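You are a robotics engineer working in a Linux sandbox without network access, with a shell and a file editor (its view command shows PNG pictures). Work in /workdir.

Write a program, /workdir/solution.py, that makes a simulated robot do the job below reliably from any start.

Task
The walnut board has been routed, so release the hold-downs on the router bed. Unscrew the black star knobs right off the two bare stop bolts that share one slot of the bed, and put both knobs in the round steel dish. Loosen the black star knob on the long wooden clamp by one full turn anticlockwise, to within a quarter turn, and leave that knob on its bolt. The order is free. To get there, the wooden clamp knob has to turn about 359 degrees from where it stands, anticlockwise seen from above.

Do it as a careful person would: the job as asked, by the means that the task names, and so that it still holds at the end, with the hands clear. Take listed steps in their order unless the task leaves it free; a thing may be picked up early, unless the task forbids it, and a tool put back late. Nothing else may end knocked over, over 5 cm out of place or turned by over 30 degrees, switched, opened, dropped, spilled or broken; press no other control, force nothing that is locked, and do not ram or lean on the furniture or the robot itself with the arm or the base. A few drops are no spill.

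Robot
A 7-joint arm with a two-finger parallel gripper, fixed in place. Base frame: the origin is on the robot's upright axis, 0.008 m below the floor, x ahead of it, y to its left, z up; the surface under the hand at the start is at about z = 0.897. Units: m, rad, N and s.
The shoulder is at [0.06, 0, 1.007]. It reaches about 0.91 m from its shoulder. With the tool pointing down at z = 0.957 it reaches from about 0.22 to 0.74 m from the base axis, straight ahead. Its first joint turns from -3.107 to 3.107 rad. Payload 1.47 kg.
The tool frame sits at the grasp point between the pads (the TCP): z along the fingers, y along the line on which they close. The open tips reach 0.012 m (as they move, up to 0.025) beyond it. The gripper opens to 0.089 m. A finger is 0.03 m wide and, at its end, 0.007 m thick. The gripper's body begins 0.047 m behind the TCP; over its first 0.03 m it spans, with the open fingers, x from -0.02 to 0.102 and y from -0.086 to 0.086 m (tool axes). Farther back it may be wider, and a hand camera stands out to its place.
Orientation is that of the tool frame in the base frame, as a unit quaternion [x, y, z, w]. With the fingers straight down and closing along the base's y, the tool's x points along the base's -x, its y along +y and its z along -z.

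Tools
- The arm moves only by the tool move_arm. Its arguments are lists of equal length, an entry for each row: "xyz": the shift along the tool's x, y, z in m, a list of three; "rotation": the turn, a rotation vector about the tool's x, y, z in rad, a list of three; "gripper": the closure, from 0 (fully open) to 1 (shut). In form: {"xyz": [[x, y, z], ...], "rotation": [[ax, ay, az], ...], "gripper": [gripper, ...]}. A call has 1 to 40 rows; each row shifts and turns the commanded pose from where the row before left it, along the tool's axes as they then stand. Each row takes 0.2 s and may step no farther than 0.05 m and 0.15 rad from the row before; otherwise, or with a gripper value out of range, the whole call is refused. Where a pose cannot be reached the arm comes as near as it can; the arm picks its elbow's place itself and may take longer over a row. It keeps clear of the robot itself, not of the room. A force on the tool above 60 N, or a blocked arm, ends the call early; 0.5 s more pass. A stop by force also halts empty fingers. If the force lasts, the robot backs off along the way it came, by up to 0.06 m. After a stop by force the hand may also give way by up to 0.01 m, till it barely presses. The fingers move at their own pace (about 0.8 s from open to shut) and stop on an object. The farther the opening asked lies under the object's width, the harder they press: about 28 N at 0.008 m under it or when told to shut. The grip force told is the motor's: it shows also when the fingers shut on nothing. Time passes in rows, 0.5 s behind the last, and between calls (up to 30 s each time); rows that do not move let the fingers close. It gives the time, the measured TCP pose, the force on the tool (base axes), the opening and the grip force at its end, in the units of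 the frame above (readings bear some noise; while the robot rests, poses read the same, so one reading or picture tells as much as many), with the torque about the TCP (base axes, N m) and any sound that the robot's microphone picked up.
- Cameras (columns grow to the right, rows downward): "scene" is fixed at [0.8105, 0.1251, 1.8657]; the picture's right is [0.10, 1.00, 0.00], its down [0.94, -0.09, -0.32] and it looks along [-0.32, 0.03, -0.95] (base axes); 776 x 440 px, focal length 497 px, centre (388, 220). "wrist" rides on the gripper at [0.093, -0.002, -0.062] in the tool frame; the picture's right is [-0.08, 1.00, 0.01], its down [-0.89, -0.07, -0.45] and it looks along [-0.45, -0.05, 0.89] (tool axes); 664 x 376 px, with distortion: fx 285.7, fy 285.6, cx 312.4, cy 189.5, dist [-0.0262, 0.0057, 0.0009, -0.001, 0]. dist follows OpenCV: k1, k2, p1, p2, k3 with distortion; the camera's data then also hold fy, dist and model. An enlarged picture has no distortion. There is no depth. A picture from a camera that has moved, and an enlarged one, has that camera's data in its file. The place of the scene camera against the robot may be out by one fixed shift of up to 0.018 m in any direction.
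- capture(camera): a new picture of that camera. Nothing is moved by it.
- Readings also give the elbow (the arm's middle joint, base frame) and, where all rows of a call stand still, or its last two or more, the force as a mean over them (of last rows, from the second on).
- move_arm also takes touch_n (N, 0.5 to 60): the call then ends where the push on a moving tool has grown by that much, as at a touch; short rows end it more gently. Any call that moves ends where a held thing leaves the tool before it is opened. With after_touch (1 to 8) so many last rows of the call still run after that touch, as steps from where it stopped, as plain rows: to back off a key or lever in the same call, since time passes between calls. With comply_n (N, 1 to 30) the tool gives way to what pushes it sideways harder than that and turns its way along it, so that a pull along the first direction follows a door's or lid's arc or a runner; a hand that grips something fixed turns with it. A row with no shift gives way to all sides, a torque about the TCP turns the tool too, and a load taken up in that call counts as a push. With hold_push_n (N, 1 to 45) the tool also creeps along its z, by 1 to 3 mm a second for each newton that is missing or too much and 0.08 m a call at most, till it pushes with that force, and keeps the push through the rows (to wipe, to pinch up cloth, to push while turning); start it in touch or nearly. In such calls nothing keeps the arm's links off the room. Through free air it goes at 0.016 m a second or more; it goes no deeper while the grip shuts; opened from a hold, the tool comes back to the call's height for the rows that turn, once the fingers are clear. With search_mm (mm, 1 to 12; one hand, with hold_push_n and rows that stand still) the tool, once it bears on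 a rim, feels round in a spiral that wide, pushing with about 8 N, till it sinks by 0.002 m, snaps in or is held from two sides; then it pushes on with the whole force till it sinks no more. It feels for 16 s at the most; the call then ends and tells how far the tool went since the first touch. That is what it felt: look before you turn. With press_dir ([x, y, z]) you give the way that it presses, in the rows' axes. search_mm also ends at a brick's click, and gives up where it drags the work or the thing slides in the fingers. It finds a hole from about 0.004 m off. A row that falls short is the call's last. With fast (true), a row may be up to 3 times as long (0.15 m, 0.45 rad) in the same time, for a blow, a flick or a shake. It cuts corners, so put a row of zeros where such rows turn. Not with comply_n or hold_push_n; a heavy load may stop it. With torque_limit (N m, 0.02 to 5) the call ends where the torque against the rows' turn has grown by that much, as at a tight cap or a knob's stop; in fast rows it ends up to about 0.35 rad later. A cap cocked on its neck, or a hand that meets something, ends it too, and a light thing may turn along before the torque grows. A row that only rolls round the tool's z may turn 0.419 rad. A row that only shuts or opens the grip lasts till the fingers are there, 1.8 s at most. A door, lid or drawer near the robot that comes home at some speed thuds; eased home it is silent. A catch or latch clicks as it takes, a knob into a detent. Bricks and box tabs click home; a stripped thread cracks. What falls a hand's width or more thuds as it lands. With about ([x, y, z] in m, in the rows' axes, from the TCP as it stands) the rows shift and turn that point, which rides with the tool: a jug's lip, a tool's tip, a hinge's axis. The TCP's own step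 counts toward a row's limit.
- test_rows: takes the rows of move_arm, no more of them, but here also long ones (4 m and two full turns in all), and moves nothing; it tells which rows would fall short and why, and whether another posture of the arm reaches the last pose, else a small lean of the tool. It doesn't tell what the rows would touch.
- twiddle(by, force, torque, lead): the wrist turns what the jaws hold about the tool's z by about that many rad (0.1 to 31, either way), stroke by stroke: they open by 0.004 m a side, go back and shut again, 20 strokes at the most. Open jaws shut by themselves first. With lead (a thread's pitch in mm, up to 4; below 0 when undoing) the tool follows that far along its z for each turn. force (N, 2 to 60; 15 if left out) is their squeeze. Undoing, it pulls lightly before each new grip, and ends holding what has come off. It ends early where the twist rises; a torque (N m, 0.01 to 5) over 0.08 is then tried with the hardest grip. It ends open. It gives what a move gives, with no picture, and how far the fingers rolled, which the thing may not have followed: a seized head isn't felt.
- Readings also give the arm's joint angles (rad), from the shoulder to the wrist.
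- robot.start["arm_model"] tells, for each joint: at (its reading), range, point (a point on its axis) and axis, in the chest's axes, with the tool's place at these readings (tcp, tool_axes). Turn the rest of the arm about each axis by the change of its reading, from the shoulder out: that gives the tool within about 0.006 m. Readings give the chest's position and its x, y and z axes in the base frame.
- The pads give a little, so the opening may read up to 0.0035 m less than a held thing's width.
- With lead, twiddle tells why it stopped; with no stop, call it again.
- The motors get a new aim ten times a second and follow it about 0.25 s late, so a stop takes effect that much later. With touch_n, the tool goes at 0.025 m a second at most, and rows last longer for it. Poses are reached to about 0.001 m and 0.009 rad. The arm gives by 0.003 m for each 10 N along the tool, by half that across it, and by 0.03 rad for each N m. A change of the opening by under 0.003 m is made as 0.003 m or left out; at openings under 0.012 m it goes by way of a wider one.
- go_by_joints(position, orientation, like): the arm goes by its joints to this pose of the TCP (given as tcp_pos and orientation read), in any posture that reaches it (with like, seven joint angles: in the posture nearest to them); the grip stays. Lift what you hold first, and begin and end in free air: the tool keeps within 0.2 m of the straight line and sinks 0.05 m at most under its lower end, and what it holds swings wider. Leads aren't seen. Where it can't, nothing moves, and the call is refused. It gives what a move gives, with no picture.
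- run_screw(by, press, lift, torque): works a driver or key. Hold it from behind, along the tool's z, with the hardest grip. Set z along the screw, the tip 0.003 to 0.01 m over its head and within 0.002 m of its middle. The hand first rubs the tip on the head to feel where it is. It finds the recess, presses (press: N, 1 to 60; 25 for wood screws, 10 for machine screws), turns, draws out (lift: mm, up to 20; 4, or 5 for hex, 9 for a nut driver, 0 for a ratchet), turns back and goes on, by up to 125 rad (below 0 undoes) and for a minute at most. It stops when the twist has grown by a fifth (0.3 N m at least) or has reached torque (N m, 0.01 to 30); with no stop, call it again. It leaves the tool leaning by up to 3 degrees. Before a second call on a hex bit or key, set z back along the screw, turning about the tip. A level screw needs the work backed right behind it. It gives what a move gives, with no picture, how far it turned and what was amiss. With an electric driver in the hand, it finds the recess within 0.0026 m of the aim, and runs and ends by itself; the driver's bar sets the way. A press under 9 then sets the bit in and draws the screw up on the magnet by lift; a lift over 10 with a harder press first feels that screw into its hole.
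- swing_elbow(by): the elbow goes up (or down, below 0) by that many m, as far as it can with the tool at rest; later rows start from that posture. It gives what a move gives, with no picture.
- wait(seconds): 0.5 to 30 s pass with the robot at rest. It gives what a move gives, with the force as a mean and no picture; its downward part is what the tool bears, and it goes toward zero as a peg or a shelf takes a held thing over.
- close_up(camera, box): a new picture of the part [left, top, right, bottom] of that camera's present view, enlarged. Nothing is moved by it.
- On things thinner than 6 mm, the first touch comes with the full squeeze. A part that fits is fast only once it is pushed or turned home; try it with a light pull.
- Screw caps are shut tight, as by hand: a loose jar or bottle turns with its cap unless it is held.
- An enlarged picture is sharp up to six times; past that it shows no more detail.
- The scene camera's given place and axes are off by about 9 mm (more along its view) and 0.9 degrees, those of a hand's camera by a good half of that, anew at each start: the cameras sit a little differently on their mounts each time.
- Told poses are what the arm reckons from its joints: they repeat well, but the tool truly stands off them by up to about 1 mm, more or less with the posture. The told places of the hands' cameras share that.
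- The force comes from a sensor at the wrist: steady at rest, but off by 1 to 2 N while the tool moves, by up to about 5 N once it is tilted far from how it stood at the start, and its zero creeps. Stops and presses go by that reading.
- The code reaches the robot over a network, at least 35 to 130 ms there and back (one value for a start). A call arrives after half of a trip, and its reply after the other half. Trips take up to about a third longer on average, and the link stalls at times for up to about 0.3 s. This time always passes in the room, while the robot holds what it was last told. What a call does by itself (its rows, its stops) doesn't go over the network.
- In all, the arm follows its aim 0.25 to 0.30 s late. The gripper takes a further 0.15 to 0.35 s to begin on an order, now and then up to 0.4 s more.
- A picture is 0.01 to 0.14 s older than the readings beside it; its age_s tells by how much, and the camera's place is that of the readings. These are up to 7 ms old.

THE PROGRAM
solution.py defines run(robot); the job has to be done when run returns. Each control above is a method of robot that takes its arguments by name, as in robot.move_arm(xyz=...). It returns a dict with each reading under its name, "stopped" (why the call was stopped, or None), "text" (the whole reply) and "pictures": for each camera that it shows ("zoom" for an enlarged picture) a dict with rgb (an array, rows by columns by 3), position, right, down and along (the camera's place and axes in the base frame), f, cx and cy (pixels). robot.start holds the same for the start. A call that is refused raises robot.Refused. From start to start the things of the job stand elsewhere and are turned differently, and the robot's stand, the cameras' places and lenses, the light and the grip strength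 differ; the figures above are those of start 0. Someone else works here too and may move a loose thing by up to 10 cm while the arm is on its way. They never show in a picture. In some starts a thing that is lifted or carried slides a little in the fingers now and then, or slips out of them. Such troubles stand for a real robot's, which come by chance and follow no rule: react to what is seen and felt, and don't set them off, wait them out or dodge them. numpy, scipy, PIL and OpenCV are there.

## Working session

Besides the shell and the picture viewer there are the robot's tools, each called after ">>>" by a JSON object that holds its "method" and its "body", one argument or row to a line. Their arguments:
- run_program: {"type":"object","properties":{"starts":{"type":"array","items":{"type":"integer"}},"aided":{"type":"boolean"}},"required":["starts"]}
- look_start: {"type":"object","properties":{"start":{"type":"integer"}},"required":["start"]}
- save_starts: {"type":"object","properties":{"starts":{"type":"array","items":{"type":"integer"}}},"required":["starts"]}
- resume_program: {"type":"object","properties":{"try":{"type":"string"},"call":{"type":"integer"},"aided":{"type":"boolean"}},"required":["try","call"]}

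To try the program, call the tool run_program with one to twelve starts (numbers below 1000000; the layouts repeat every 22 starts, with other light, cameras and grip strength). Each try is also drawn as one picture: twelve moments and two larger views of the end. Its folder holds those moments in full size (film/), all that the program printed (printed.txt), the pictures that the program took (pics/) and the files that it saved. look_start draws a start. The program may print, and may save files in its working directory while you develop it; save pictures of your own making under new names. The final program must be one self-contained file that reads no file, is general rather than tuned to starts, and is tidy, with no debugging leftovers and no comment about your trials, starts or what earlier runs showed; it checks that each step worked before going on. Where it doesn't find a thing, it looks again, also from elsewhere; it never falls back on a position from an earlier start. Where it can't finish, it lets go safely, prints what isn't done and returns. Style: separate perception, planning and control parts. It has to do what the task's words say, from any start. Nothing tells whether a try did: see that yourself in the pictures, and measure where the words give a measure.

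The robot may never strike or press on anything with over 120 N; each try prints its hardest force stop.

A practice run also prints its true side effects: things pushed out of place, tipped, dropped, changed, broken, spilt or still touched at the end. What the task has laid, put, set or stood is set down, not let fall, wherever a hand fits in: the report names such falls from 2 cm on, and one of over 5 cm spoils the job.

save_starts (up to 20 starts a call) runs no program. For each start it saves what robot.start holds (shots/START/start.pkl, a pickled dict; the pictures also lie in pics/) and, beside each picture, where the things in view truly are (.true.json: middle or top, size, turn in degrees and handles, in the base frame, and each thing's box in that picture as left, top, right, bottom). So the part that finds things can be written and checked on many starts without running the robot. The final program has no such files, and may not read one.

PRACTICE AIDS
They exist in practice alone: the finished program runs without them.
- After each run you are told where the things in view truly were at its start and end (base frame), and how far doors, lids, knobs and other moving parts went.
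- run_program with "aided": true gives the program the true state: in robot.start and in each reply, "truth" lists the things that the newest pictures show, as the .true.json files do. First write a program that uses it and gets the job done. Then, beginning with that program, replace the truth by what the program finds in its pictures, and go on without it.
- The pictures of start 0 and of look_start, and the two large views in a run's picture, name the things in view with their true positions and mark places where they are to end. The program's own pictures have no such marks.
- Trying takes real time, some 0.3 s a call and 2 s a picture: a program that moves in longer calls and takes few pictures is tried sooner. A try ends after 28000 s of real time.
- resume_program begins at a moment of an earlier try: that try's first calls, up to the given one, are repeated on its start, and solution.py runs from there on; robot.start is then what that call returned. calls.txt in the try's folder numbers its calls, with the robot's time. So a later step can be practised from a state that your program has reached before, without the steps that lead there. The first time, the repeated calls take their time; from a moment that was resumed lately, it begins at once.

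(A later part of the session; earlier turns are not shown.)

>>> {"method": "run_program", "body": {
  "starts": [72,73,74,75,76,77,100,79]
}}

```text
start 72: the program ran to its end; ended at 618 s after 330 calls; force stops 0; side effects: none; picture: runs/024_start72/film.png
truly, at the start (base frame, m): knob dish middle [0.581, -0.017, 0.85], turned -50.0 degrees; rear stop bolt middle [0.668, 0.306, 0.836], slid to -0.5991 (shut -0.74, open 0.627); wooden clamp knob middle [0.456, 0.511, 0.889], turned to -128.2 degrees (shut -180.0, open 1800.0); jog wheel middle [0.331, 0.455, 0.876], turned to 0.0 degrees (shut 0.0, open 360.0); axis selector dial middle [0.352, 0.515, 0.876], turned to -15.0 degrees (shut -45.0, open 45.0); step selector dial middle [0.379, 0.497, 0.876], turned to 0.0 degrees (shut -35.0, open 35.0); emergency stop button middle [0.389, 0.541, 0.885], slid to 0.0 (shut 0.0, open 0.004); jog pendant middle [0.361, 0.499, 0.847], turned -34.0 degrees; brass setting block middle [0.302, 0.564, 0.839], turned -39.0 degrees; computer mouse middle [0.192, 0.276, 0.846], turned -72.0 degrees; primary mouse button middle [0.212, 0.255, 0.85], slid to -0.0 (shut 0.0, open 0.001); scroll wheel middle [0.2, 0.251, 0.85], turned to 0.0 degrees (shut 0.0, open 360.0); secondary mouse button middle [0.188, 0.248, 0.85], slid to -0.0 (shut 0.0, open 0.001); wooden clamp arm middle [0.474, 0.528, 0.846], turned to 0.0 degrees (shut 0.0, open 80.0); pendant cord middle [0.196, 0.492, 0.696]
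truly, at the end (base frame, m): front stop bolt middle [0.584, 0.203, 0.836], slid to -0.4347 (shut -0.443, open 0.925); knob dish middle [0.581, -0.017, 0.85], turned -50.0 degrees; rear stop bolt middle [0.668, 0.306, 0.836], slid to -0.599 (shut -0.74, open 0.627); wooden clamp knob middle [0.456, 0.511, 0.891], turned to 231.8 degrees (shut -180.0, open 1800.0); rear stop knob middle [0.582, -0.045, 0.855], turned 29.0 degrees; front stop knob middle [0.578, 0.011, 0.855], turned 1.0 degrees; glue bottle middle [0.757, 0.047, 0.913], turned 85.0 degrees; lid middle [0.776, 0.192, 1.056], turned 58.0 degrees; mineral spirits middle [0.776, 0.192, 0.946], turned 58.0 degrees; seat slat middle [0.894, 0.093, 0.834], turned 73.0 degrees
truly, parts that move: rear stop bolt slides from -740 (shut) to 627 (open) mm: -599.1 at the start, -600.4 to -598.1 on the way, -599 at the end; wooden clamp knob turns from -180 (shut) to 1800 (open) degrees: -128.2 at the start, -128.2 to 231.8 on the way, 231.8 at the end; jog wheel turns from 0 (shut) to 360 (open) degrees: 0 at the start, 0 to 0 on the way, 0 at the end; axis selector dial turns from -45 (shut) to 45 (open) degrees: -15 at the start, -15 to -15 on the way, -15 at the end; step selector dial turns from -35 (shut) to 35 (open) degrees: 0 at the start, 0 to 0 on the way, 0 at the end; emergency stop button slides from 0 (shut) to 4 (open) mm: 0 at the start, 0 to 0 on the way, 0 at the end; primary mouse button slides from 0 (shut) to 1 (open) mm: -0 at the start, -0 to -0 on the way, -0 at the end; scroll wheel turns from 0 (shut) to 360 (open) degrees: 0 at the start, 0 to 0 on the way, 0 at the end
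Done: the clamp is loosened by one turn and both stop knobs are in the dish.

start 73: the program ran to its end; ended at 633 s after 343 calls; force stops 0; side effects: none; picture: runs/024_start73/film.png
truly, at the start (base frame, m): front stop bolt middle [0.541, 0.212, 0.899], slid to -0.4643 (shut -0.473, open 0.987); knob dish middle [0.577, -0.029, 0.913], turned 160.0 degrees; rear stop bolt middle [0.652, 0.301, 0.899], slid to -0.6397 (shut -0.79, open 0.67); wooden clamp knob middle [0.477, 0.562, 0.955], turned to -127.2 degrees (shut -180.0, open 1800.0); jog wheel middle [0.334, 0.532, 0.941], turned to 0.0 degrees (shut 0.0, open 360.0); computer mouse middle [0.167, 0.384, 0.909], turned -86.0 degrees; step selector dial middle [0.393, 0.565, 0.941], turned to 0.0 degrees (shut -35.0, open 35.0); axis selector dial middle [0.37, 0.59, 0.941], turned to -15.0 degrees (shut -45.0, open 45.0); jog pendant middle [0.375, 0.571, 0.91], turned -46.0 degrees; emergency stop button middle [0.414, 0.609, 0.95], slid to 0.0 (shut 0.0, open 0.005); front stop knob middle [0.54, 0.213, 0.918], turned -51.0 degrees; wooden clamp arm middle [0.499, 0.576, 0.909], turned to 0.0 degrees (shut 0.0, open 80.0); brass setting block middle [0.328, 0.652, 0.901], turned -51.0 degrees; rear stop knob middle [0.653, 0.301, 0.918], turned -51.0 degrees
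truly, at the end (base frame, m): front stop bolt middle [0.542, 0.212, 0.899], slid to -0.4641 (shut -0.473, open 0.987); knob dish middle [0.577, -0.029, 0.913], turned 160.0 degrees; rear stop bolt middle [0.652, 0.301, 0.899], slid to -0.6396 (shut -0.79, open 0.67); wooden clamp knob middle [0.476, 0.562, 0.957], turned to 232.7 degrees (shut -180.0, open 1800.0); front stop knob middle [0.568, 0.0, 0.918], turned 9.0 degrees; rear stop knob middle [0.584, -0.058, 0.918], turned 2.0 degrees; brush cup middle [0.674, -0.228, 0.942], turned 26.0 degrees; glue bottle middle [0.785, 0.132, 0.981], turned -136.0 degrees; seat slat middle [0.863, -0.013, 0.897], turned 41.0 degrees; seat slat middle [0.911, -0.051, 0.909], turned 40.0 degrees; seat slat middle [0.907, -0.05, 0.897], turned 37.0 degrees
truly, parts that move: front stop bolt slides from -473 (shut) to 987 (open) mm: -464.3 at the start, -464.6 to -464 on the way, -464.1 at the end; rear stop bolt slides from -790 (shut) to 670 (open) mm: -639.7 at the start, -640.1 to -639.2 on the way, -639.6 at the end; wooden clamp knob turns from -180 (shut) to 1800 (open) degrees: -127.2 at the start, -127.2 to 232.7 on the way, 232.7 at the end; jog wheel turns from 0 (shut) to 360 (open) degrees: 0 at the start, 0 to 0 on the way, 0 at the end; step selector dial turns from -35 (shut) to 35 (open) degrees: 0 at the start, 0 to 0 on the way, 0 at the end; axis selector dial turns from -45 (shut) to 45 (open) degrees: -15 at the start, -15 to -15 on the way, -15 at the end; emergency stop button slides from 0 (shut) to 5 (open) mm: 0 at the start, 0 to 0 on the way, 0 at the end; wooden clamp arm turns from 0 (shut) to 80 (open) degrees: 0 at the start, 0 to 0 on the way, 0 at the end
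Done: the clamp is loosened by one turn and both stop knobs are in the dish.

start 74: the program ran to its end; ended at 618 s after 332 calls; force stops 0; side effects: none; picture: runs/024_start74/film.png
truly, at the start (base frame, m): front stop bolt middle [0.502, 0.26, 0.816], slid to -0.4268 (shut -0.434, open 0.908); knob dish middle [0.526, 0.097, 0.831], turned 9.0 degrees; rear stop bolt middle [0.597, 0.349, 0.816], slid to -0.588 (shut -0.726, open 0.616); wooden clamp knob middle [0.418, 0.577, 0.868], turned to -129.1 degrees (shut -180.0, open 1800.0); primary mouse button middle [0.131, 0.398, 0.83], slid to -0.0 (shut 0.0, open 0.001); scroll wheel middle [0.119, 0.398, 0.83], turned to 0.0 degrees (shut 0.0, open 360.0); jog wheel middle [0.29, 0.539, 0.855], turned to 0.0 degrees (shut 0.0, open 360.0); secondary mouse button middle [0.107, 0.399, 0.83], slid to -0.0 (shut 0.0, open 0.001); computer mouse middle [0.12, 0.424, 0.826], turned -93.0 degrees; front stop knob middle [0.501, 0.261, 0.834], turned -47.0 degrees; step selector dial middle [0.341, 0.573, 0.856], turned to 0.0 degrees (shut -35.0, open 35.0); jog pendant middle [0.324, 0.578, 0.827], turned -42.0 degrees; axis selector dial middle [0.318, 0.594, 0.856], turned to -15.0 degrees (shut -45.0, open 45.0); emergency stop button middle [0.358, 0.615, 0.864], slid to 0.0 (shut 0.0, open 0.004); rear stop knob middle [0.598, 0.349, 0.834], turned -47.0 degrees; wooden clamp arm middle [0.438, 0.591, 0.826], turned to 0.0 degrees (shut 0.0, open 80.0)
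truly, at the end (base frame, m): front stop bolt middle [0.502, 0.26, 0.816], slid to -0.4268 (shut -0.434, open 0.908); knob dish middle [0.526, 0.097, 0.831], turned 9.0 degrees; rear stop bolt middle [0.597, 0.349, 0.816], slid to -0.589 (shut -0.726, open 0.616); wooden clamp knob middle [0.418, 0.576, 0.87], turned to 230.0 degrees (shut -180.0, open 1800.0); front stop knob middle [0.516, 0.123, 0.835], turned 15.0 degrees; rear stop knob middle [0.534, 0.071, 0.835], turned 7.0 degrees; brush cup middle [0.697, 0.232, 0.857], turned -93.0 degrees; seat slat middle [0.767, 0.074, 0.815], turned 56.0 degrees; seat slat middle [0.881, 0.052, 0.825], turned 62.0 degrees; seat slat middle [0.877, 0.051, 0.815], turned 59.0 degrees; spiral bit middle [0.841, -0.129, 0.815], turned -105.0 degrees
truly, parts that move: front stop bolt slides from -434 (shut) to 908 (open) mm: -426.8 at the start, -428.6 to -425.4 on the way, -426.8 at the end; rear stop bolt slides from -726 (shut) to 616 (open) mm: -588 at the start, -589.5 to -587.1 on the way, -589 at the end; wooden clamp knob turns from -180 (shut) to 1800 (open) degrees: -129.1 at the start, -129.1 to 230.1 on the way, 230 at the end; primary mouse button slides from 0 (shut) to 1 (open) mm: -0 at the start, -0 to -0 on the way, -0 at the end; scroll wheel turns from 0 (shut) to 360 (open) degrees: 0 at the start, 0 to 0 on the way, 0 at the end; jog wheel turns from 0 (shut) to 360 (open) degrees: 0 at the start, 0 to 0 on the way, 0 at the end; secondary mouse button slides from 0 (shut) to 1 (open) mm: -0 at the start, -0 to -0 on the way, -0 at the end; step selector dial turns from -35 (shut) to 35 (open) degrees: 0 at the start, 0 to 0 on the way, 0 at the end
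Done: the clamp is loosened by one turn and both stop knobs are in the dish.

start 75: the program ran to its end; ended at 629 s after 330 calls; force stops 0; side effects: none; picture: runs/024_start75/film.png
truly, at the start (base frame, m): front stop bolt middle [0.539, 0.271, 0.829], slid to -0.4352 (shut -0.443, open 0.926); knob dish middle [0.585, 0.048, 0.841], turned -127.0 degrees; rear stop bolt middle [0.621, 0.375, 0.829], slid to -0.5996 (shut -0.741, open 0.628); wooden clamp knob middle [0.407, 0.578, 0.882], turned to -128.9 degrees (shut -180.0, open 1800.0); secondary mouse button middle [0.105, 0.331, 0.843], slid to -0.0 (shut 0.0, open 0.001); scroll wheel middle [0.118, 0.332, 0.843], turned to 0.0 degrees (shut 0.0, open 360.0); computer mouse middle [0.115, 0.358, 0.839], turned -85.0 degrees; primary mouse button middle [0.13, 0.333, 0.843], slid to -0.0 (shut 0.0, open 0.001); jog wheel middle [0.282, 0.52, 0.869], turned to 0.0 degrees (shut 0.0, open 360.0); axis selector dial middle [0.303, 0.58, 0.869], turned to -15.0 degrees (shut -45.0, open 45.0); jog pendant middle [0.312, 0.565, 0.84], turned -33.0 degrees; step selector dial middle [0.33, 0.563, 0.869], turned to 0.0 degrees (shut -35.0, open 35.0); brass setting block middle [0.252, 0.629, 0.831], turned -38.0 degrees; emergency stop button middle [0.34, 0.607, 0.878], slid to 0.0 (shut 0.0, open 0.004); pendant cord middle [0.148, 0.556, 0.689]
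truly, at the end (base frame, m): front stop bolt middle [0.539, 0.271, 0.829], slid to -0.4351 (shut -0.443, open 0.926); knob dish middle [0.585, 0.048, 0.841], turned -127.0 degrees; rear stop bolt middle [0.622, 0.375, 0.829], slid to -0.5994 (shut -0.741, open 0.628); wooden clamp knob middle [0.407, 0.578, 0.884], turned to 231.1 degrees (shut -180.0, open 1800.0); rear stop knob middle [0.594, 0.023, 0.847], turned 9.0 degrees; front stop knob middle [0.575, 0.073, 0.847], turned 18.0 degrees; lid middle [0.776, -0.027, 1.05], turned 13.0 degrees; mineral spirits middle [0.776, -0.027, 0.939], turned 13.0 degrees; glue bottle middle [0.731, 0.184, 0.906], turned 62.0 degrees; seat slat middle [0.866, 0.143, 0.827], turned 45.0 degrees; seat slat middle [0.964, 0.125, 0.838], turned 45.0 degrees; seat slat middle [0.96, 0.125, 0.827], turned 42.0 degrees
truly, parts that move: front stop bolt slides from -443 (shut) to 926 (open) mm: -435.2 at the start, -436.2 to -434.4 on the way, -435.1 at the end; rear stop bolt slides from -741 (shut) to 628 (open) mm: -599.6 at the start, -600.3 to -598.3 on the way, -599.4 at the end; wooden clamp knob turns from -180 (shut) to 1800 (open) degrees: -128.9 at the start, -128.9 to 231.1 on the way, 231.1 at the end; secondary mouse button slides from 0 (shut) to 1 (open) mm: -0 at the start, -0 to -0 on the way, -0 at the end; scroll wheel turns from 0 (shut) to 360 (open) degrees: 0 at the start, 0 to 0 on the way, 0 at the end; primary mouse button slides from 0 (shut) to 1 (open) mm: -0 at the start, -0 to -0 on the way, -0 at the end; jog wheel turns from 0 (shut) to 360 (open) degrees: 0 at the start, 0 to 0 on the way, 0 at the end; axis selector dial turns from -45 (shut) to 45 (open) degrees: -15 at the start, -15 to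 -15 on the way, -15 at the end
Done: the clamp is loosened by one turn and both stop knobs are in the dish.

start 76: the program ran to its end; ended at 726 s after 433 calls; force stops 0; side effects: none; picture: runs/024_start76/film.png
truly, at the start (base frame, m): front stop bolt middle [0.259, -0.489, 0.929], slid to -0.4828 (shut -0.491, open 1.027); knob dish middle [0.049, -0.425, 0.943], turned 31.0 degrees; rear stop bolt middle [0.35, -0.605, 0.929], slid to -0.6653 (shut -0.822, open 0.696); wooden clamp knob middle [0.624, -0.426, 0.988], turned to -126.6 degrees (shut -180.0, open 1800.0); secondary mouse button middle [0.442, -0.117, 0.944], slid to -0.0 (shut 0.0, open 0.002); scroll wheel middle [0.452, -0.126, 0.944], turned to 0.0 degrees (shut 0.0, open 360.0); primary mouse button middle [0.462, -0.134, 0.944], slid to -0.0 (shut 0.0, open 0.002); computer mouse middle [0.471, -0.104, 0.939], turned -130.0 degrees; jog wheel middle [0.594, -0.277, 0.973], turned to 0.0 degrees (shut 0.0, open 360.0)
truly, at the end (base frame, m): front stop bolt middle [0.259, -0.489, 0.929], slid to -0.4833 (shut -0.491, open 1.027); knob dish middle [0.049, -0.425, 0.943], turned 31.0 degrees; rear stop bolt middle [0.35, -0.605, 0.929], slid to -0.6655 (shut -0.822, open 0.696); wooden clamp knob middle [0.623, -0.425, 0.989], turned to 233.3 degrees (shut -180.0, open 1800.0); rear stop knob middle [0.019, -0.421, 0.949], turned -71.0 degrees; front stop knob middle [0.08, -0.427, 0.949], turned -100.0 degrees; mineral spirits middle [0.079, -0.648, 1.051], turned 9.0 degrees; seat slat middle [-0.006, -0.769, 0.927], turned -51.0 degrees
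truly, parts that move: front stop bolt slides from -491 (shut) to 1027 (open) mm: -482.8 at the start, -483.5 to -482.8 on the way, -483.3 at the end; rear stop bolt slides from -822 (shut) to 696 (open) mm: -665.3 at the start, -665.9 to -664.5 on the way, -665.5 at the end; wooden clamp knob turns from -180 (shut) to 1800 (open) degrees: -126.6 at the start, -126.6 to 233.3 on the way, 233.3 at the end; secondary mouse button slides from 0 (shut) to 2 (open) mm: -0 at the start, -0 to -0 on the way, -0 at the end; scroll wheel turns from 0 (shut) to 360 (open) degrees: 0 at the start, 0 to 0 on the way, 0 at the end; primary mouse button slides from 0 (shut) to 2 (open) mm: -0 at the start, -0 to -0 on the way, -0 at the end; jog wheel turns from 0 (shut) to 360 (open) degrees: 0 at the start, 0 to 0 on the way, 0 at the end; wooden clamp arm turns from 0 (shut) to 80 (open) degrees: 0 at the start, 0 to 0 on the way, 0 at the end
Done: the clamp is loosened by one turn and both stop knobs are in the dish.

start 77: the program ran to its end; ended at 733 s after 429 calls; force stops 0; side effects: none; picture: runs/024_start77/film.png
truly, at the start (base frame, m): front stop bolt middle [0.563, 0.287, 0.927], slid to -0.4786 (shut -0.487, open 1.018); knob dish middle [0.485, 0.151, 0.941], turned 58.0 degrees; rear stop bolt middle [0.656, 0.399, 0.927], slid to -0.6594 (shut -0.815, open 0.69); wooden clamp knob middle [0.426, 0.628, 0.986], turned to -126.7 degrees (shut -180.0, open 1800.0); primary mouse button middle [0.174, 0.373, 0.942], slid to -0.0 (shut 0.0, open 0.002); scroll wheel middle [0.161, 0.372, 0.942], turned to 0.0 degrees (shut 0.0, open 360.0); secondary mouse button middle [0.147, 0.371, 0.942], slid to -0.0 (shut 0.0, open 0.002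); computer mouse middle [0.158, 0.401, 0.938], turned -85.0 degrees; jog wheel middle [0.288, 0.568, 0.971], turned to -0.0 degrees (shut 0.0, open 360.0); step selector dial middle [0.341, 0.613, 0.971], turned to -0.0 degrees (shut -35.0, open 35.0); axis selector dial middle [0.312, 0.633, 0.971], turned to -15.0 degrees (shut -45.0, open 45.0); jog pendant middle [0.321, 0.616, 0.939], turned -35.0 degrees; emergency stop button middle [0.353, 0.662, 0.98], slid to 0.0 (shut 0.0, open 0.005); front stop knob middle [0.561, 0.287, 0.948], turned -40.0 degrees; brass setting block middle [0.258, 0.688, 0.93], turned -40.0 degrees; wooden clamp arm middle [0.446, 0.646, 0.938], turned to 0.0 degrees (shut 0.0, open 80.0)
truly, at the end (base frame, m): front stop bolt middle [0.562, 0.286, 0.927], slid to -0.4788 (shut -0.487, open 1.018); knob dish middle [0.485, 0.151, 0.941], turned 59.0 degrees; rear stop bolt middle [0.656, 0.399, 0.927], slid to -0.6597 (shut -0.815, open 0.69); wooden clamp knob middle [0.426, 0.627, 0.987], turned to 233.1 degrees (shut -180.0, open 1800.0); rear stop knob middle [0.476, 0.122, 0.947], turned 11.0 degrees; front stop knob middle [0.492, 0.182, 0.947], turned -17.0 degrees; brush cup middle [0.672, 0.033, 0.972], turned 18.0 degrees; primary mouse button middle [0.174, 0.373, 0.942], slid to -0.0 (shut 0.0, open 0.002); scroll wheel middle [0.161, 0.372, 0.942], turned to 0.0 degrees (shut 0.0, open 360.0); secondary mouse button middle [0.147, 0.371, 0.942], slid to -0.0 (shut 0.0, open 0.002)
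truly, parts that move: front stop bolt slides from -487 (shut) to 1018 (open) mm: -478.6 at the start, -482.1 to -477 on the way, -478.8 at the end; rear stop bolt slides from -815 (shut) to 690 (open) mm: -659.4 at the start, -660.1 to -658.2 on the way, -659.7 at the end; wooden clamp knob turns from -180 (shut) to 1800 (open) degrees: -126.7 at the start, -126.7 to 233.1 on the way, 233.1 at the end; primary mouse button slides from 0 (shut) to 2 (open) mm: -0 at the start, -0 to -0 on the way, -0 at the end; scroll wheel turns from 0 (shut) to 360 (open) degrees: 0 at the start, 0 to 0 on the way, 0 at the end; secondary mouse button slides from 0 (shut) to 2 (open) mm: -0 at the start, -0 to -0 on the way, -0 at the end; jog wheel turns from 0 (shut) to 360 (open) degrees: -0 at the start, -0 to -0 on the way, -0 at the end; step selector dial turns from -35 (shut) to 35 (open) degrees: -0 at the start, -0 to -0 on the way, -0 at the end
Done: the clamp is loosened by one turn and both stop knobs are in the dish.

start 100: the program ran to its end; ended at 630 s after 336 calls; force stops 0; side effects: none; picture: runs/024_start100/film.png
truly, at the start (base frame, m): front stop bolt middle [0.434, 0.046, 0.835], slid to -0.4384 (shut -0.446, open 0.932); knob dish middle [0.298, -0.127, 0.85], turned 48.0 degrees; rear stop bolt middle [0.568, 0.055, 0.835], slid to -0.604 (shut -0.746, open 0.632); wooden clamp knob middle [0.574, 0.352, 0.889], turned to -128.0 degrees (shut -180.0, open 1800.0); primary mouse button middle [0.233, 0.365, 0.849], slid to -0.0 (shut 0.0, open 0.001); scroll wheel middle [0.227, 0.354, 0.849], turned to 0.0 degrees (shut 0.0, open 360.0); secondary mouse button middle [0.22, 0.344, 0.849], slid to -0.0 (shut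 0.0, open 0.001); computer mouse middle [0.204, 0.368, 0.845], turned -30.0 degrees; jog wheel middle [0.447, 0.406, 0.876], turned to 0.0 degrees (shut 0.0, open 360.0); axis selector dial middle [0.506, 0.431, 0.876], turned to -15.0 degrees (shut -45.0, open 45.0); step selector dial middle [0.511, 0.399, 0.876], turned to 0.0 degrees (shut -35.0, open 35.0); jog pendant middle [0.5, 0.414, 0.847], turned -81.0 degrees; emergency stop button middle [0.551, 0.422, 0.884], slid to 0.0 (shut 0.0, open 0.004); brass setting block middle [0.508, 0.502, 0.838], turned -86.0 degrees; wooden clamp arm middle [0.599, 0.351, 0.845], turned to 0.0 degrees (shut 0.0, open 80.0)
truly, at the end (base frame, m): front stop bolt middle [0.434, 0.046, 0.835], slid to -0.4388 (shut -0.446, open 0.932); knob dish middle [0.298, -0.127, 0.85], turned 48.0 degrees; rear stop bolt middle [0.568, 0.055, 0.835], slid to -0.6044 (shut -0.746, open 0.632); wooden clamp knob middle [0.573, 0.352, 0.89], turned to 231.6 degrees (shut -180.0, open 1800.0); rear stop knob middle [0.282, -0.149, 0.855], turned -43.0 degrees; front stop knob middle [0.312, -0.102, 0.855], turned -35.0 degrees; lid middle [0.49, -0.169, 1.058], turned 50.0 degrees; mineral spirits middle [0.49, -0.169, 0.946], turned 50.0 degrees; seat slat middle [0.578, -0.358, 0.845], turned 5.0 degrees; seat slat middle [0.575, -0.355, 0.834], turned 2.0 degrees; eraser middle [0.675, -0.173, 0.833], turned -137.0 degrees
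truly, parts that move: front stop bolt slides from -446 (shut) to 932 (open) mm: -438.4 at the start, -440.3 to -437.3 on the way, -438.8 at the end; rear stop bolt slides from -746 (shut) to 632 (open) mm: -604 at the start, -606.2 to -603.5 on the way, -604.4 at the end; wooden clamp knob turns from -180 (shut) to 1800 (open) degrees: -128 at the start, -128 to 231.6 on the way, 231.6 at the end; primary mouse button slides from 0 (shut) to 1 (open) mm: -0 at the start, -0 to -0 on the way, -0 at the end; scroll wheel turns from 0 (shut) to 360 (open) degrees: 0 at the start, 0 to 0 on the way, 0 at the end; secondary mouse button slides from 0 (shut) to 1 (open) mm: -0 at the start, -0 to -0 on the way, -0 at the end; jog wheel turns from 0 (shut) to 360 (open) degrees: 0 at the start, 0 to 0 on the way, 0 at the end; axis selector dial turns from -45 (shut) to 45 (open) degrees: -15 at the start, -15 to -15 on the way, -15 at the end
Done: the clamp is loosened by one turn and both stop knobs are in the dish.

start 79: the program ran to its end; ended at 621 s after 335 calls; force stops 0; side effects: none; picture: runs/024_start79/film.png
truly, at the start (base frame, m): front stop bolt middle [0.522, 0.19, 0.821], slid to -0.4243 (shut -0.432, open 0.902); knob dish middle [0.525, -0.023, 0.834], turned 2.0 degrees; rear stop bolt middle [0.623, 0.271, 0.821], slid to -0.5845 (shut -0.722, open 0.612); wooden clamp knob middle [0.463, 0.511, 0.873], turned to -129.1 degrees (shut -180.0, open 1800.0); front stop knob middle [0.521, 0.191, 0.839], turned -51.0 degrees; lid middle [0.715, 0.151, 1.036], turned 134.0 degrees; rear stop knob middle [0.624, 0.271, 0.839], turned -51.0 degrees; primary mouse button middle [0.193, 0.335, 0.834], slid to -0.0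 (shut 0.0, open 0.001); mineral spirits middle [0.715, 0.151, 0.928], turned 134.0 degrees; secondary mouse button middle [0.17, 0.337, 0.834], slid to -0.0 (shut 0.0, open 0.001); jog wheel middle [0.333, 0.483, 0.86], turned to 0.0 degrees (shut 0.0, open 360.0); computer mouse middle [0.183, 0.361, 0.83], turned -93.0 degrees; step selector dial middle [0.387, 0.513, 0.86], turned to 0.0 degrees (shut -35.0, open 35.0); axis selector dial middle [0.365, 0.536, 0.86], turned to -15.0 degrees (shut -45.0, open 45.0); jog pendant middle [0.37, 0.519, 0.832], turned -46.0 degrees; emergency stop button middle [0.406, 0.553, 0.868], slid to 0.0 (shut 0.0, open 0.004)
truly, at the end (base frame, m): front stop bolt middle [0.523, 0.191, 0.821], slid to -0.4228 (shut -0.432, open 0.902); knob dish middle [0.525, -0.023, 0.834], turned 2.0 degrees; rear stop bolt middle [0.623, 0.271, 0.821], slid to -0.5847 (shut -0.722, open 0.612); wooden clamp knob middle [0.463, 0.511, 0.874], turned to 230.9 degrees (shut -180.0, open 1800.0); rear stop knob middle [0.531, -0.051, 0.839], turned 1.0 degrees; front stop knob middle [0.517, 0.005, 0.839], turned 9.0 degrees; lid middle [0.715, 0.151, 1.036], turned 134.0 degrees; mineral spirits middle [0.715, 0.151, 0.928], turned 134.0 degrees; seat slat middle [0.805, -0.003, 0.819], turned 42.0 degrees; seat slat middle [0.832, -0.074, 0.83], turned 41.0 degrees; seat slat middle [0.828, -0.074, 0.819], turned 38.0 degrees
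truly, parts that move: front stop bolt slides from -432 (shut) to 902 (open) mm: -424.3 at the start, -426.1 to -422.4 on the way, -422.8 at the end; rear stop bolt slides from -722 (shut) to 612 (open) mm: -584.5 at the start, -585.6 to -583.9 on the way, -584.7 at the end; wooden clamp knob turns from -180 (shut) to 1800 (open) degrees: -129.1 at the start, -129.1 to 230.9 on the way, 230.9 at the end; primary mouse button slides from 0 (shut) to 1 (open) mm: -0 at the start, -0 to -0 on the way, -0 at the end; secondary mouse button slides from 0 (shut) to 1 (open) mm: -0 at the start, -0 to -0 on the way, -0 at the end; jog wheel turns from 0 (shut) to 360 (open) degrees: 0 at the start, 0 to 0 on the way, 0 at the end; step selector dial turns from -35 (shut) to 35 (open) degrees: 0 at the start, 0 to 0 on the way, 0 at the end; axis selector dial turns from -45 (shut) to 45 (open) degrees: -15 at the start, -15 to -15 on the way, -15 at the end
Done: the clamp is loosened by one turn and both stop knobs are in the dish.
```

>>> {"method": "run_program", "body": {
  "starts": [80,81,82,83,84,85,86,87]
}}

```text
start 80: the program ran to its end; ended at 619 s after 336 calls; force stops 0; side effects: none; picture: runs/025_start80/film.png
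truly, at the start (base frame, m): knob dish middle [0.504, 0.005, 0.831], turned 27.0 degrees; rear stop bolt middle [0.612, 0.301, 0.817], slid to -0.5822 (shut -0.719, open 0.609); wooden clamp knob middle [0.428, 0.52, 0.869], turned to -129.2 degrees (shut -180.0, open 1800.0); jog wheel middle [0.301, 0.478, 0.856], turned to 0.0 degrees (shut 0.0, open 360.0); computer mouse middle [0.171, 0.343, 0.826], turned -81.0 degrees; primary mouse button middle [0.186, 0.319, 0.83], slid to -0.0 (shut 0.0, open 0.001); scroll wheel middle [0.175, 0.318, 0.83], turned to 0.0 degrees (shut 0.0, open 360.0); secondary mouse button middle [0.163, 0.316, 0.83], slid to -0.0 (shut 0.0, open 0.001); axis selector dial middle [0.328, 0.534, 0.856], turned to -15.0 degrees (shut -45.0, open 45.0); step selector dial middle [0.352, 0.514, 0.856], turned to 0.0 degrees (shut -35.0, open 35.0); jog pendant middle [0.335, 0.518, 0.828], turned -40.0 degrees; emergency stop button middle [0.366, 0.556, 0.864], slid to 0.0 (shut 0.0, open 0.004); brass setting block middle [0.284, 0.587, 0.819], turned -45.0 degrees; wooden clamp arm middle [0.446, 0.535, 0.826], turned to 0.0 degrees (shut 0.0, open 80.0); pendant cord middle [0.174, 0.527, 0.681]
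truly, at the end (base frame, m): front stop bolt middle [0.521, 0.209, 0.817], slid to -0.4222 (shut -0.43, open 0.899); knob dish middle [0.504, 0.005, 0.831], turned 27.0 degrees; rear stop bolt middle [0.612, 0.301, 0.817], slid to -0.5821 (shut -0.719, open 0.609); wooden clamp knob middle [0.428, 0.52, 0.87], turned to 230.5 degrees (shut -180.0, open 1800.0); rear stop knob middle [0.508, -0.023, 0.836], turned -4.0 degrees; front stop knob middle [0.501, 0.035, 0.836], turned -32.0 degrees; brush cup middle [0.724, 0.196, 0.857], turned 146.0 degrees; seat slat middle [0.797, 0.058, 0.815], turned 31.0 degrees
truly, parts that move: rear stop bolt slides from -719 (shut) to 609 (open) mm: -582.2 at the start, -583.6 to -581.2 on the way, -582.1 at the end; wooden clamp knob turns from -180 (shut) to 1800 (open) degrees: -129.2 at the start, -129.2 to 230.5 on the way, 230.5 at the end; jog wheel turns from 0 (shut) to 360 (open) degrees: 0 at the start, 0 to 0 on the way, 0 at the end; primary mouse button slides from 0 (shut) to 1 (open) mm: -0 at the start, -0 to -0 on the way, -0 at the end; scroll wheel turns from 0 (shut) to 360 (open) degrees: 0 at the start, 0 to 0 on the way, 0 at the end; secondary mouse button slides from 0 (shut) to 1 (open) mm: -0 at the start, -0 to -0 on the way, -0 at the end; axis selector dial turns from -45 (shut) to 45 (open) degrees: -15 at the start, -15 to -15 on the way, -15 at the end; step selector dial turns from -35 (shut) to 35 (open) degrees: 0 at the start, 0 to 0 on the way, 0 at the end
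Done: the clamp is loosened by one turn and both stop knobs are in the dish.

start 81: the program ran to its end; ended at 624 s after 336 calls; force stops 0; side effects: none; picture: runs/025_start81/film.png
truly, at the start (base frame, m): front stop bolt middle [0.455, 0.289, 0.824], slid to -0.4302 (shut -0.438, open 0.915); knob dish middle [0.536, 0.13, 0.836], turned -6.0 degrees; rear stop bolt middle [0.541, 0.389, 0.824], slid to -0.5928 (shut -0.732, open 0.621); wooden clamp knob middle [0.336, 0.597, 0.876], turned to -128.9 degrees (shut -180.0, open 1800.0); primary mouse button middle [0.113, 0.379, 0.837], slid to -0.0 (shut 0.0, open 0.001); scroll wheel middle [0.106, 0.369, 0.837], turned to 0.0 degrees (shut 0.0, open 360.0); secondary mouse button middle [0.098, 0.36, 0.837], slid to -0.0 (shut 0.0, open 0.001); jog wheel middle [0.211, 0.544, 0.863], turned to 0.0 degrees (shut 0.0, open 360.0); computer mouse middle [0.085, 0.385, 0.833], turned -38.0 degrees; step selector dial middle [0.259, 0.585, 0.863], turned to 0.0 degrees (shut -35.0, open 35.0); axis selector dial middle [0.234, 0.603, 0.863], turned to -15.0 degrees (shut -45.0, open 45.0); jog pendant middle [0.242, 0.587, 0.835], turned -36.0 degrees; front stop knob middle [0.454, 0.289, 0.842], turned -41.0 degrees; emergency stop button middle [0.271, 0.628, 0.872], slid to 0.0 (shut 0.0, open 0.004); wooden clamp arm middle [0.354, 0.613, 0.833], turned to 0.0 degrees (shut 0.0, open 80.0); brass setting block middle [0.185, 0.653, 0.826], turned -41.0 degrees
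truly, at the end (base frame, m): front stop bolt middle [0.455, 0.289, 0.824], slid to -0.4301 (shut -0.438, open 0.915); knob dish middle [0.536, 0.13, 0.836], turned -6.0 degrees; rear stop bolt middle [0.541, 0.389, 0.824], slid to -0.5927 (shut -0.732, open 0.621); wooden clamp knob middle [0.336, 0.596, 0.878], turned to 230.3 degrees (shut -180.0, open 1800.0); rear stop knob middle [0.551, 0.106, 0.842], turned 21.0 degrees; front stop knob middle [0.517, 0.156, 0.842], turned 28.0 degrees; glue bottle middle [0.722, 0.257, 0.9], turned 122.0 degrees; seat slat middle [0.775, 0.189, 0.822], turned 41.0 degrees; seat slat middle [0.865, 0.165, 0.833], turned 45.0 degrees; seat slat middle [0.861, 0.165, 0.822], turned 42.0 degrees; eraser middle [0.813, 0.311, 0.822], turned -70.0 degrees; spiral bit middle [0.86, -0.001, 0.822], turned 10.0 degrees; wood chisel middle [0.758, 0.449, 0.827], turned -126.0 degrees
truly, parts that move: front stop bolt slides from -438 (shut) to 915 (open) mm: -430.2 at the start, -431.8 to -429.3 on the way, -430.1 at the end; rear stop bolt slides from -732 (shut) to 621 (open) mm: -592.8 at the start, -593.9 to -591.8 on the way, -592.7 at the end; wooden clamp knob turns from -180 (shut) to 1800 (open) degrees: -128.9 at the start, -128.9 to 230.3 on the way, 230.3 at the end; primary mouse button slides from 0 (shut) to 1 (open) mm: -0 at the start, -0 to -0 on the way, -0 at the end; scroll wheel turns from 0 (shut) to 360 (open) degrees: 0 at the start, 0 to 0 on the way, 0 at the end; secondary mouse button slides from 0 (shut) to 1 (open) mm: -0 at the start, -0 to -0 on the way, -0 at the end; jog wheel turns from 0 (shut) to 360 (open) degrees: 0 at the start, 0 to 0 on the way, 0 at the end; step selector dial turns from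 -35 (shut) to 35 (open) degrees: 0 at the start, 0 to 0 on the way, 0 at the end
Done: the clamp is loosened by one turn and both stop knobs are in the dish.

start 82: the program ran to its end; ended at 640 s after 334 calls; force stops 0; side effects: none; picture: runs/025_start82/film.png
truly, at the start (base frame, m): front stop bolt middle [0.506, 0.23, 0.805], slid to -0.419 (shut -0.426, open 0.891); knob dish middle [0.611, 0.064, 0.817], turned 30.0 degrees; rear stop bolt middle [0.604, 0.313, 0.805], slid to -0.5773 (shut -0.713, open 0.604); wooden clamp knob middle [0.439, 0.544, 0.856], turned to -129.3 degrees (shut -180.0, open 1800.0); front stop knob middle [0.505, 0.231, 0.823], turned -50.0 degrees; lid middle [0.63, -0.167, 1.017], turned 63.0 degrees; mineral spirits middle [0.63, -0.167, 0.911], turned 63.0 degrees; rear stop knob middle [0.605, 0.313, 0.823], turned -50.0 degrees; seat slat middle [0.768, 0.057, 0.803], turned 54.0 degrees; primary mouse button middle [0.169, 0.353, 0.818], slid to -0.0 (shut 0.0, open 0.001); scroll wheel middle [0.161, 0.345, 0.818], turned to 0.0 degrees (shut 0.0, open 360.0); secondary mouse button middle [0.152, 0.337, 0.818], slid to -0.0 (shut 0.0, open 0.001)
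truly, at the end (base frame, m): front stop bolt middle [0.507, 0.23, 0.805], slid to -0.4187 (shut -0.426, open 0.891); knob dish middle [0.611, 0.064, 0.817], turned 30.0 degrees; rear stop bolt middle [0.604, 0.313, 0.805], slid to -0.5771 (shut -0.713, open 0.604); wooden clamp knob middle [0.439, 0.544, 0.858], turned to 230.5 degrees (shut -180.0, open 1800.0); front stop knob middle [0.598, 0.084, 0.822], turned 29.0 degrees; rear stop knob middle [0.625, 0.042, 0.822], turned 21.0 degrees; lid middle [0.63, -0.167, 1.017], turned 63.0 degrees; seat slat middle [0.768, 0.057, 0.803], turned 54.0 degrees; mineral spirits middle [0.63, -0.167, 0.911], turned 63.0 degrees; seat slat middle [0.841, 0.027, 0.814], turned 55.0 degrees; seat slat middle [0.837, 0.026, 0.803], turned 52.0 degrees; spiral bit middle [0.876, -0.118, 0.804], turned 46.0 degrees; vee groove bit middle [0.91, -0.225, 0.836], turned -16.0 degrees
truly, parts that move: front stop bolt slides from -426 (shut) to 891 (open) mm: -419 at the start, -420 to -417.6 on the way, -418.7 at the end; rear stop bolt slides from -713 (shut) to 604 (open) mm: -577.3 at the start, -578.6 to -576.2 on the way, -577.1 at the end; wooden clamp knob turns from -180 (shut) to 1800 (open) degrees: -129.3 at the start, -129.3 to 230.5 on the way, 230.5 at the end; primary mouse button slides from 0 (shut) to 1 (open) mm: -0 at the start, -0 to -0 on the way, -0 at the end; scroll wheel turns from 0 (shut) to 360 (open) degrees: 0 at the start, 0 to 0 on the way, 0 at the end; secondary mouse button slides from 0 (shut) to 1 (open) mm: -0 at the start, -0 to -0 on the way, -0 at the end; jog wheel turns from 0 (shut) to 360 (open) degrees: 0 at the start, 0 to 0 on the way, 0 at the end; step selector dial turns from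 -35 (shut) to 35 (open) degrees: 0 at the start, 0 to 0 on the way, 0 at the end
Done: the clamp is loosened by one turn and both stop knobs are in the dish.

start 83: the program ran to its end; ended at 625 s after 340 calls; force stops 0; side effects: none; picture: runs/025_start83/film.png
truly, at the start (base frame, m): front stop bolt middle [0.512, 0.225, 0.839], slid to -0.43 (shut -0.438, open 0.915); knob dish middle [0.478, 0.029, 0.851], turned -121.0 degrees; rear stop bolt middle [0.606, 0.317, 0.839], slid to -0.5925 (shut -0.732, open 0.62); wooden clamp knob middle [0.422, 0.543, 0.891], turned to -128.3 degrees (shut -180.0, open 1800.0); front stop knob middle [0.511, 0.226, 0.857], turned -46.0 degrees; lid middle [0.722, 0.242, 1.057], turned -105.0 degrees
truly, at the end (base frame, m): front stop bolt middle [0.512, 0.226, 0.839], slid to -0.4298 (shut -0.438, open 0.915); knob dish middle [0.478, 0.029, 0.851], turned -121.0 degrees; rear stop bolt middle [0.606, 0.317, 0.839], slid to -0.5922 (shut -0.732, open 0.62); wooden clamp knob middle [0.422, 0.543, 0.893], turned to 231.5 degrees (shut -180.0, open 1800.0); rear stop knob middle [0.477, 0.004, 0.857], turned -12.0 degrees; front stop knob middle [0.478, 0.057, 0.857], turned -4.0 degrees; lid middle [0.722, 0.242, 1.057], turned -105.0 degrees; mineral spirits middle [0.722, 0.242, 0.948], turned -105.0 degrees; seat slat middle [0.797, 0.05, 0.837], turned 40.0 degrees
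truly, parts that move: front stop bolt slides from -438 (shut) to 915 (open) mm: -430 at the start, -431 to -428.8 on the way, -429.8 at the end; rear stop bolt slides from -732 (shut) to 620 (open) mm: -592.5 at the start, -593.4 to -591.4 on the way, -592.2 at the end; wooden clamp knob turns from -180 (shut) to 1800 (open) degrees: -128.3 at the start, -128.3 to 231.5 on the way, 231.5 at the end; jog wheel turns from 0 (shut) to 360 (open) degrees: 0 at the start, 0 to 0 on the way, 0 at the end; step selector dial turns from -35 (shut) to 35 (open) degrees: 0 at the start, 0 to 0 on the way, 0 at the end; secondary mouse button slides from 0 (shut) to 1 (open) mm: -0 at the start, -0 to -0 on the way, -0 at the end; primary mouse button slides from 0 (shut) to 1 (open) mm: -0 at the start, -0 to -0 on the way, -0 at the end; axis selector dial turns from -45 (shut) to 45 (open) degrees: -15 at the start, -15 to -15 on the way, -15 at the end
Done: the clamp is loosened by one turn and both stop knobs are in the dish.

start 84: the program ran to its end; ended at 821 s after 411 calls; force stops 0; side effects: none; picture: runs/025_start84/film.png
truly, at the start (base frame, m): front stop bolt middle [0.577, 0.14, 0.798], slid to -0.4164 (shut -0.424, open 0.886); knob dish middle [0.706, -0.027, 0.811], turned 53.0 degrees; rear stop bolt middle [0.67, 0.227, 0.798], slid to -0.5737 (shut -0.709, open 0.601); wooden clamp knob middle [0.497, 0.45, 0.848], turned to -129.3 degrees (shut -180.0, open 1800.0); jog wheel middle [0.371, 0.413, 0.836], turned to 0.0 degrees (shut 0.0, open 360.0); step selector dial middle [0.422, 0.447, 0.836], turned to 0.0 degrees (shut -35.0, open 35.0); front stop knob middle [0.576, 0.141, 0.815], turned -47.0 degrees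; axis selector dial middle [0.399, 0.467, 0.836], turned to -15.0 degrees (shut -45.0, open 45.0); emergency stop button middle [0.438, 0.487, 0.844], slid to 0.0 (shut 0.0, open 0.004); jog pendant middle [0.405, 0.451, 0.808], turned -42.0 degrees; wooden clamp arm middle [0.516, 0.464, 0.807], turned to 0.0 degrees (shut 0.0, open 80.0); rear stop knob middle [0.671, 0.227, 0.815], turned -47.0 degrees; computer mouse middle [0.193, 0.287, 0.807], turned -6.0 degrees; brass setting block middle [0.358, 0.521, 0.8], turned -47.0 degrees; glue bottle middle [0.828, 0.171, 0.872], turned -85.0 degrees
truly, at the end (base frame, m): front stop bolt middle [0.572, 0.136, 0.798], slid to -0.4232 (shut -0.424, open 0.886); knob dish middle [0.706, -0.027, 0.811], turned 53.0 degrees; rear stop bolt middle [0.671, 0.227, 0.798], slid to -0.5734 (shut -0.709, open 0.601); wooden clamp knob middle [0.497, 0.45, 0.85], turned to 231.0 degrees (shut -180.0, open 1800.0); rear stop knob middle [0.726, -0.048, 0.816], turned 32.0 degrees; front stop knob middle [0.687, -0.005, 0.816], turned -140.0 degrees; seat slat middle [0.879, -0.041, 0.796], turned 45.0 degrees; glue bottle middle [0.828, 0.171, 0.872], turned -85.0 degrees; seat slat middle [0.924, -0.072, 0.806], turned 44.0 degrees; seat slat middle [0.92, -0.072, 0.796], turned 41.0 degrees; mineral spirits middle [0.868, -0.248, 0.903], turned -118.0 degrees; eraser middle [0.922, 0.136, 0.796], turned -40.0 degrees; spiral bit middle [0.948, -0.209, 0.796], turned 36.0 degrees; try square middle [1.012, 0.158, 0.8], turned -72.0 degrees; wood chisel middle [0.936, 0.262, 0.801], turned -108.0 degrees; pencil middle [0.994, 0.216, 0.794], turned -108.0 degrees
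truly, parts that move: front stop bolt slides from -424 (shut) to 886 (open) mm: -416.4 at the start, -423.8 to -415.2 on the way, -423.2 at the end; rear stop bolt slides from -709 (shut) to 601 (open) mm: -573.7 at the start, -574.5 to -572.6 on the way, -573.4 at the end; wooden clamp knob turns from -180 (shut) to 1800 (open) degrees: -129.3 at the start, -129.3 to 231.1 on the way, 231 at the end; jog wheel turns from 0 (shut) to 360 (open) degrees: 0 at the start, 0 to 0 on the way, 0 at the end; step selector dial turns from -35 (shut) to 35 (open) degrees: 0 at the start, 0 to 0 on the way, 0 at the end; axis selector dial turns from -45 (shut) to 45 (open) degrees: -15 at the start, -15 to -15 on the way, -15 at the end; emergency stop button slides from 0 (shut) to 4 (open) mm: 0 at the start, 0 to 0 on the way, 0 at the end; wooden clamp arm turns from 0 (shut) to 80 (open) degrees: 0 at the start, 0 to 0 on the way, 0 at the end
Looking for the knob again: a move failed (stopped in row 3: the force on the tool changed by as much as was asked; the commanded pose now lies on the row's line, as far along as the tool got).
Looking for the knob again: a move failed (it fell short).
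Done: the clamp is loosened by one turn and both stop knobs are in the dish.

start 85: the program ran to its end; ended at 626 s after 331 calls; force stops 0; side effects: none; picture: runs/025_start85/film.png
truly, at the start (base frame, m): front stop bolt middle [0.59, 0.089, 0.822], slid to -0.43 (shut -0.438, open 0.915); knob dish middle [0.488, -0.075, 0.834], turned 87.0 degrees; rear stop bolt middle [0.69, 0.175, 0.822], slid to -0.5925 (shut -0.732, open 0.62); wooden clamp knob middle [0.52, 0.412, 0.874], turned to -128.3 degrees (shut -180.0, open 1800.0); brush cup middle [0.628, -0.251, 0.862], turned 44.0 degrees; front stop knob middle [0.589, 0.09, 0.84], turned -49.0 degrees; glue bottle middle [0.704, -0.093, 0.898], turned -40.0 degrees; secondary mouse button middle [0.255, 0.244, 0.835], slid to -0.0 (shut 0.0, open 0.001); scroll wheel middle [0.265, 0.25, 0.835], turned to 0.0 degrees (shut 0.0, open 360.0); primary mouse button middle [0.276, 0.256, 0.835], slid to -0.0 (shut 0.0, open 0.001)
truly, at the end (base frame, m): front stop bolt middle [0.59, 0.089, 0.822], slid to -0.4303 (shut -0.438, open 0.915); knob dish middle [0.488, -0.075, 0.834], turned 87.0 degrees; rear stop bolt middle [0.691, 0.175, 0.822], slid to -0.5918 (shut -0.732, open 0.62); wooden clamp knob middle [0.52, 0.412, 0.876], turned to 231.1 degrees (shut -180.0, open 1800.0); rear stop knob middle [0.479, -0.104, 0.84], turned 10.0 degrees; front stop knob middle [0.493, -0.046, 0.84], turned -17.0 degrees; glue bottle middle [0.704, -0.093, 0.898], turned -40.0 degrees; brush cup middle [0.628, -0.251, 0.862], turned 44.0 degrees; primary mouse button middle [0.276, 0.256, 0.835], slid to -0.0 (shut 0.0, open 0.001); scroll wheel middle [0.265, 0.25,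 0.835], turned to 0.0 degrees (shut 0.0, open 360.0); secondary mouse button middle [0.255, 0.244, 0.835], slid to -0.0 (shut 0.0, open 0.001)
truly, parts that move: front stop bolt slides from -438 (shut) to 915 (open) mm: -430 at the start, -431.3 to -429.1 on the way, -430.3 at the end; rear stop bolt slides from -732 (shut) to 620 (open) mm: -592.5 at the start, -593.7 to -591.8 on the way, -591.8 at the end; wooden clamp knob turns from -180 (shut) to 1800 (open) degrees: -128.3 at the start, -128.3 to 231.1 on the way, 231.1 at the end; secondary mouse button slides from 0 (shut) to 1 (open) mm: -0 at the start, -0 to -0 on the way, -0 at the end; scroll wheel turns from 0 (shut) to 360 (open) degrees: 0 at the start, 0 to 0 on the way, 0 at the end; primary mouse button slides from 0 (shut) to 1 (open) mm: -0 at the start, -0 to -0 on the way, -0 at the end; jog wheel turns from 0 (shut) to 360 (open) degrees: 0 at the start, 0 to 0 on the way, 0 at the end; step selector dial turns from -35 (shut) to 35 (open) degrees: 0 at the start, 0 to 0 on the way, 0 at the end
Done: the clamp is loosened by one turn and both stop knobs are in the dish.

start 86: the program ran to its end; ended at 627 s after 328 calls; force stops 0; side effects: none; picture: runs/025_start86/film.png
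truly, at the start (base frame, m): knob dish middle [0.664, -0.091, 0.829], turned -95.0 degrees; wooden clamp knob middle [0.542, 0.447, 0.868], turned to -129.1 degrees (shut -180.0, open 1800.0); jog wheel middle [0.412, 0.413, 0.855], turned to 0.0 degrees (shut 0.0, open 360.0); primary mouse button middle [0.263, 0.276, 0.829], slid to -0.0 (shut 0.0, open 0.001); scroll wheel middle [0.263, 0.264, 0.829], turned to 0.0 degrees (shut 0.0, open 360.0); axis selector dial middle [0.442, 0.467, 0.855], turned to -15.0 degrees (shut -45.0, open 45.0); secondary mouse button middle [0.263, 0.252, 0.829], slid to -0.0 (shut 0.0, open 0.001); computer mouse middle [0.237, 0.264, 0.825], turned 0.0 degrees; step selector dial middle [0.464, 0.446, 0.855], turned to 0.0 degrees (shut -35.0, open 35.0); brass setting block middle [0.401, 0.523, 0.818], turned -48.0 degrees; jog pendant middle [0.447, 0.451, 0.826], turned -43.0 degrees; emergency stop button middle [0.482, 0.487, 0.863], slid to 0.0 (shut 0.0, open 0.004); pendant cord middle [0.288, 0.471, 0.678]; wooden clamp arm middle [0.561, 0.461, 0.825], turned to 0.0 degrees (shut 0.0, open 80.0)
truly, at the end (base frame, m): front stop bolt middle [0.616, 0.128, 0.816], slid to -0.4268 (shut -0.434, open 0.908); knob dish middle [0.664, -0.091, 0.829], turned -95.0 degrees; rear stop bolt middle [0.714, 0.215, 0.816], slid to -0.5878 (shut -0.726, open 0.616); wooden clamp knob middle [0.541, 0.447, 0.869], turned to 230.8 degrees (shut -180.0, open 1800.0); front stop knob middle [0.657, -0.068, 0.834], turned -21.0 degrees; rear stop knob middle [0.672, -0.118, 0.834], turned 7.0 degrees; lid middle [0.832, 0.05, 1.032], turned 178.0 degrees; mineral spirits middle [0.832, 0.05, 0.924], turned 178.0 degrees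; seat slat middle [0.892, -0.077, 0.814], turned 36.0 degrees; seat slat middle [0.926, -0.134, 0.825], turned 42.0 degrees; seat slat middle [0.922, -0.133, 0.814], turned 39.0 degrees
truly, parts that move: wooden clamp knob turns from -180 (shut) to 1800 (open) degrees: -129.1 at the start, -129.1 to 230.8 on the way, 230.8 at the end; jog wheel turns from 0 (shut) to 360 (open) degrees: 0 at the start, 0 to 0 on the way, 0 at the end; primary mouse button slides from 0 (shut) to 1 (open) mm: -0 at the start, -0 to -0 on the way, -0 at the end; scroll wheel turns from 0 (shut) to 360 (open) degrees: 0 at the start, 0 to 0 on the way, 0 at the end; axis selector dial turns from -45 (shut) to 45 (open) degrees: -15 at the start, -15 to -15 on the way, -15 at the end; secondary mouse button slides from 0 (shut) to 1 (open) mm: -0 at the start, -0 to -0 on the way, -0 at the end; step selector dial turns from -35 (shut) to 35 (open) degrees: 0 at the start, 0 to 0 on the way, 0 at the end; emergency stop button slides from 0 (shut) to 4 (open) mm: 0 at the start, 0 to 0 on the way, 0 at the end
Done: the clamp is loosened by one turn and both stop knobs are in the dish.

start 87: the program ran to its end; ended at 620 s after 330 calls; force stops 0; side effects: none; picture: runs/025_start87/film.png
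truly, at the start (base frame, m): front stop bolt middle [0.611, 0.155, 0.804], slid to -0.415 (shut -0.422, open 0.883); knob dish middle [0.584, -0.021, 0.817], turned 152.0 degrees; rear stop bolt middle [0.709, 0.236, 0.804], slid to -0.5718 (shut -0.706, open 0.599); wooden clamp knob middle [0.548, 0.467, 0.855], turned to -128.8 degrees (shut -180.0, open 1800.0); glue bottle middle [0.728, -0.192, 0.878], turned -148.0 degrees; front stop knob middle [0.611, 0.155, 0.822], turned -50.0 degrees; brush cup middle [0.776, 0.006, 0.844], turned 96.0 degrees
truly, at the end (base frame, m): front stop bolt middle [0.612, 0.155, 0.804], slid to -0.4146 (shut -0.422, open 0.883); knob dish middle [0.584, -0.021, 0.817], turned 152.0 degrees; rear stop bolt middle [0.709, 0.236, 0.804], slid to -0.5717 (shut -0.706, open 0.599); wooden clamp knob middle [0.548, 0.467, 0.857], turned to 231.8 degrees (shut -180.0, open 1800.0); rear stop knob middle [0.585, -0.048, 0.822], turned -8.0 degrees; front stop knob middle [0.582, 0.005, 0.822], turned 0.0 degrees; brush cup middle [0.776, 0.006, 0.844], turned 96.0 degrees; glue bottle middle [0.728, -0.192, 0.878], turned -148.0 degrees
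truly, parts that move: front stop bolt slides from -422 (shut) to 883 (open) mm: -415 at the start, -416 to -414.1 on the way, -414.6 at the end; rear stop bolt slides from -706 (shut) to 599 (open) mm: -571.8 at the start, -572.3 to -570.9 on the way, -571.7 at the end; wooden clamp knob turns from -180 (shut) to 1800 (open) degrees: -128.8 at the start, -128.8 to 231.8 on the way, 231.8 at the end; secondary mouse button slides from 0 (shut) to 1 (open) mm: -0 at the start, -0 to -0 on the way, -0 at the end; jog wheel turns from 0 (shut) to 360 (open) degrees: 0 at the start, 0 to 0 on the way, 0 at the end; primary mouse button slides from 0 (shut) to 1 (open) mm: -0 at the start, -0 to -0 on the way, -0 at the end; step selector dial turns from -35 (shut) to 35 (open) degrees: 0 at the start, 0 to 0 on the way, 0 at the end; axis selector dial turns from -45 (shut) to 45 (open) degrees: -15 at the start, -15 to -15 on the way, -15 at the end
Done: the clamp is loosened by one turn and both stop knobs are in the dish.
```

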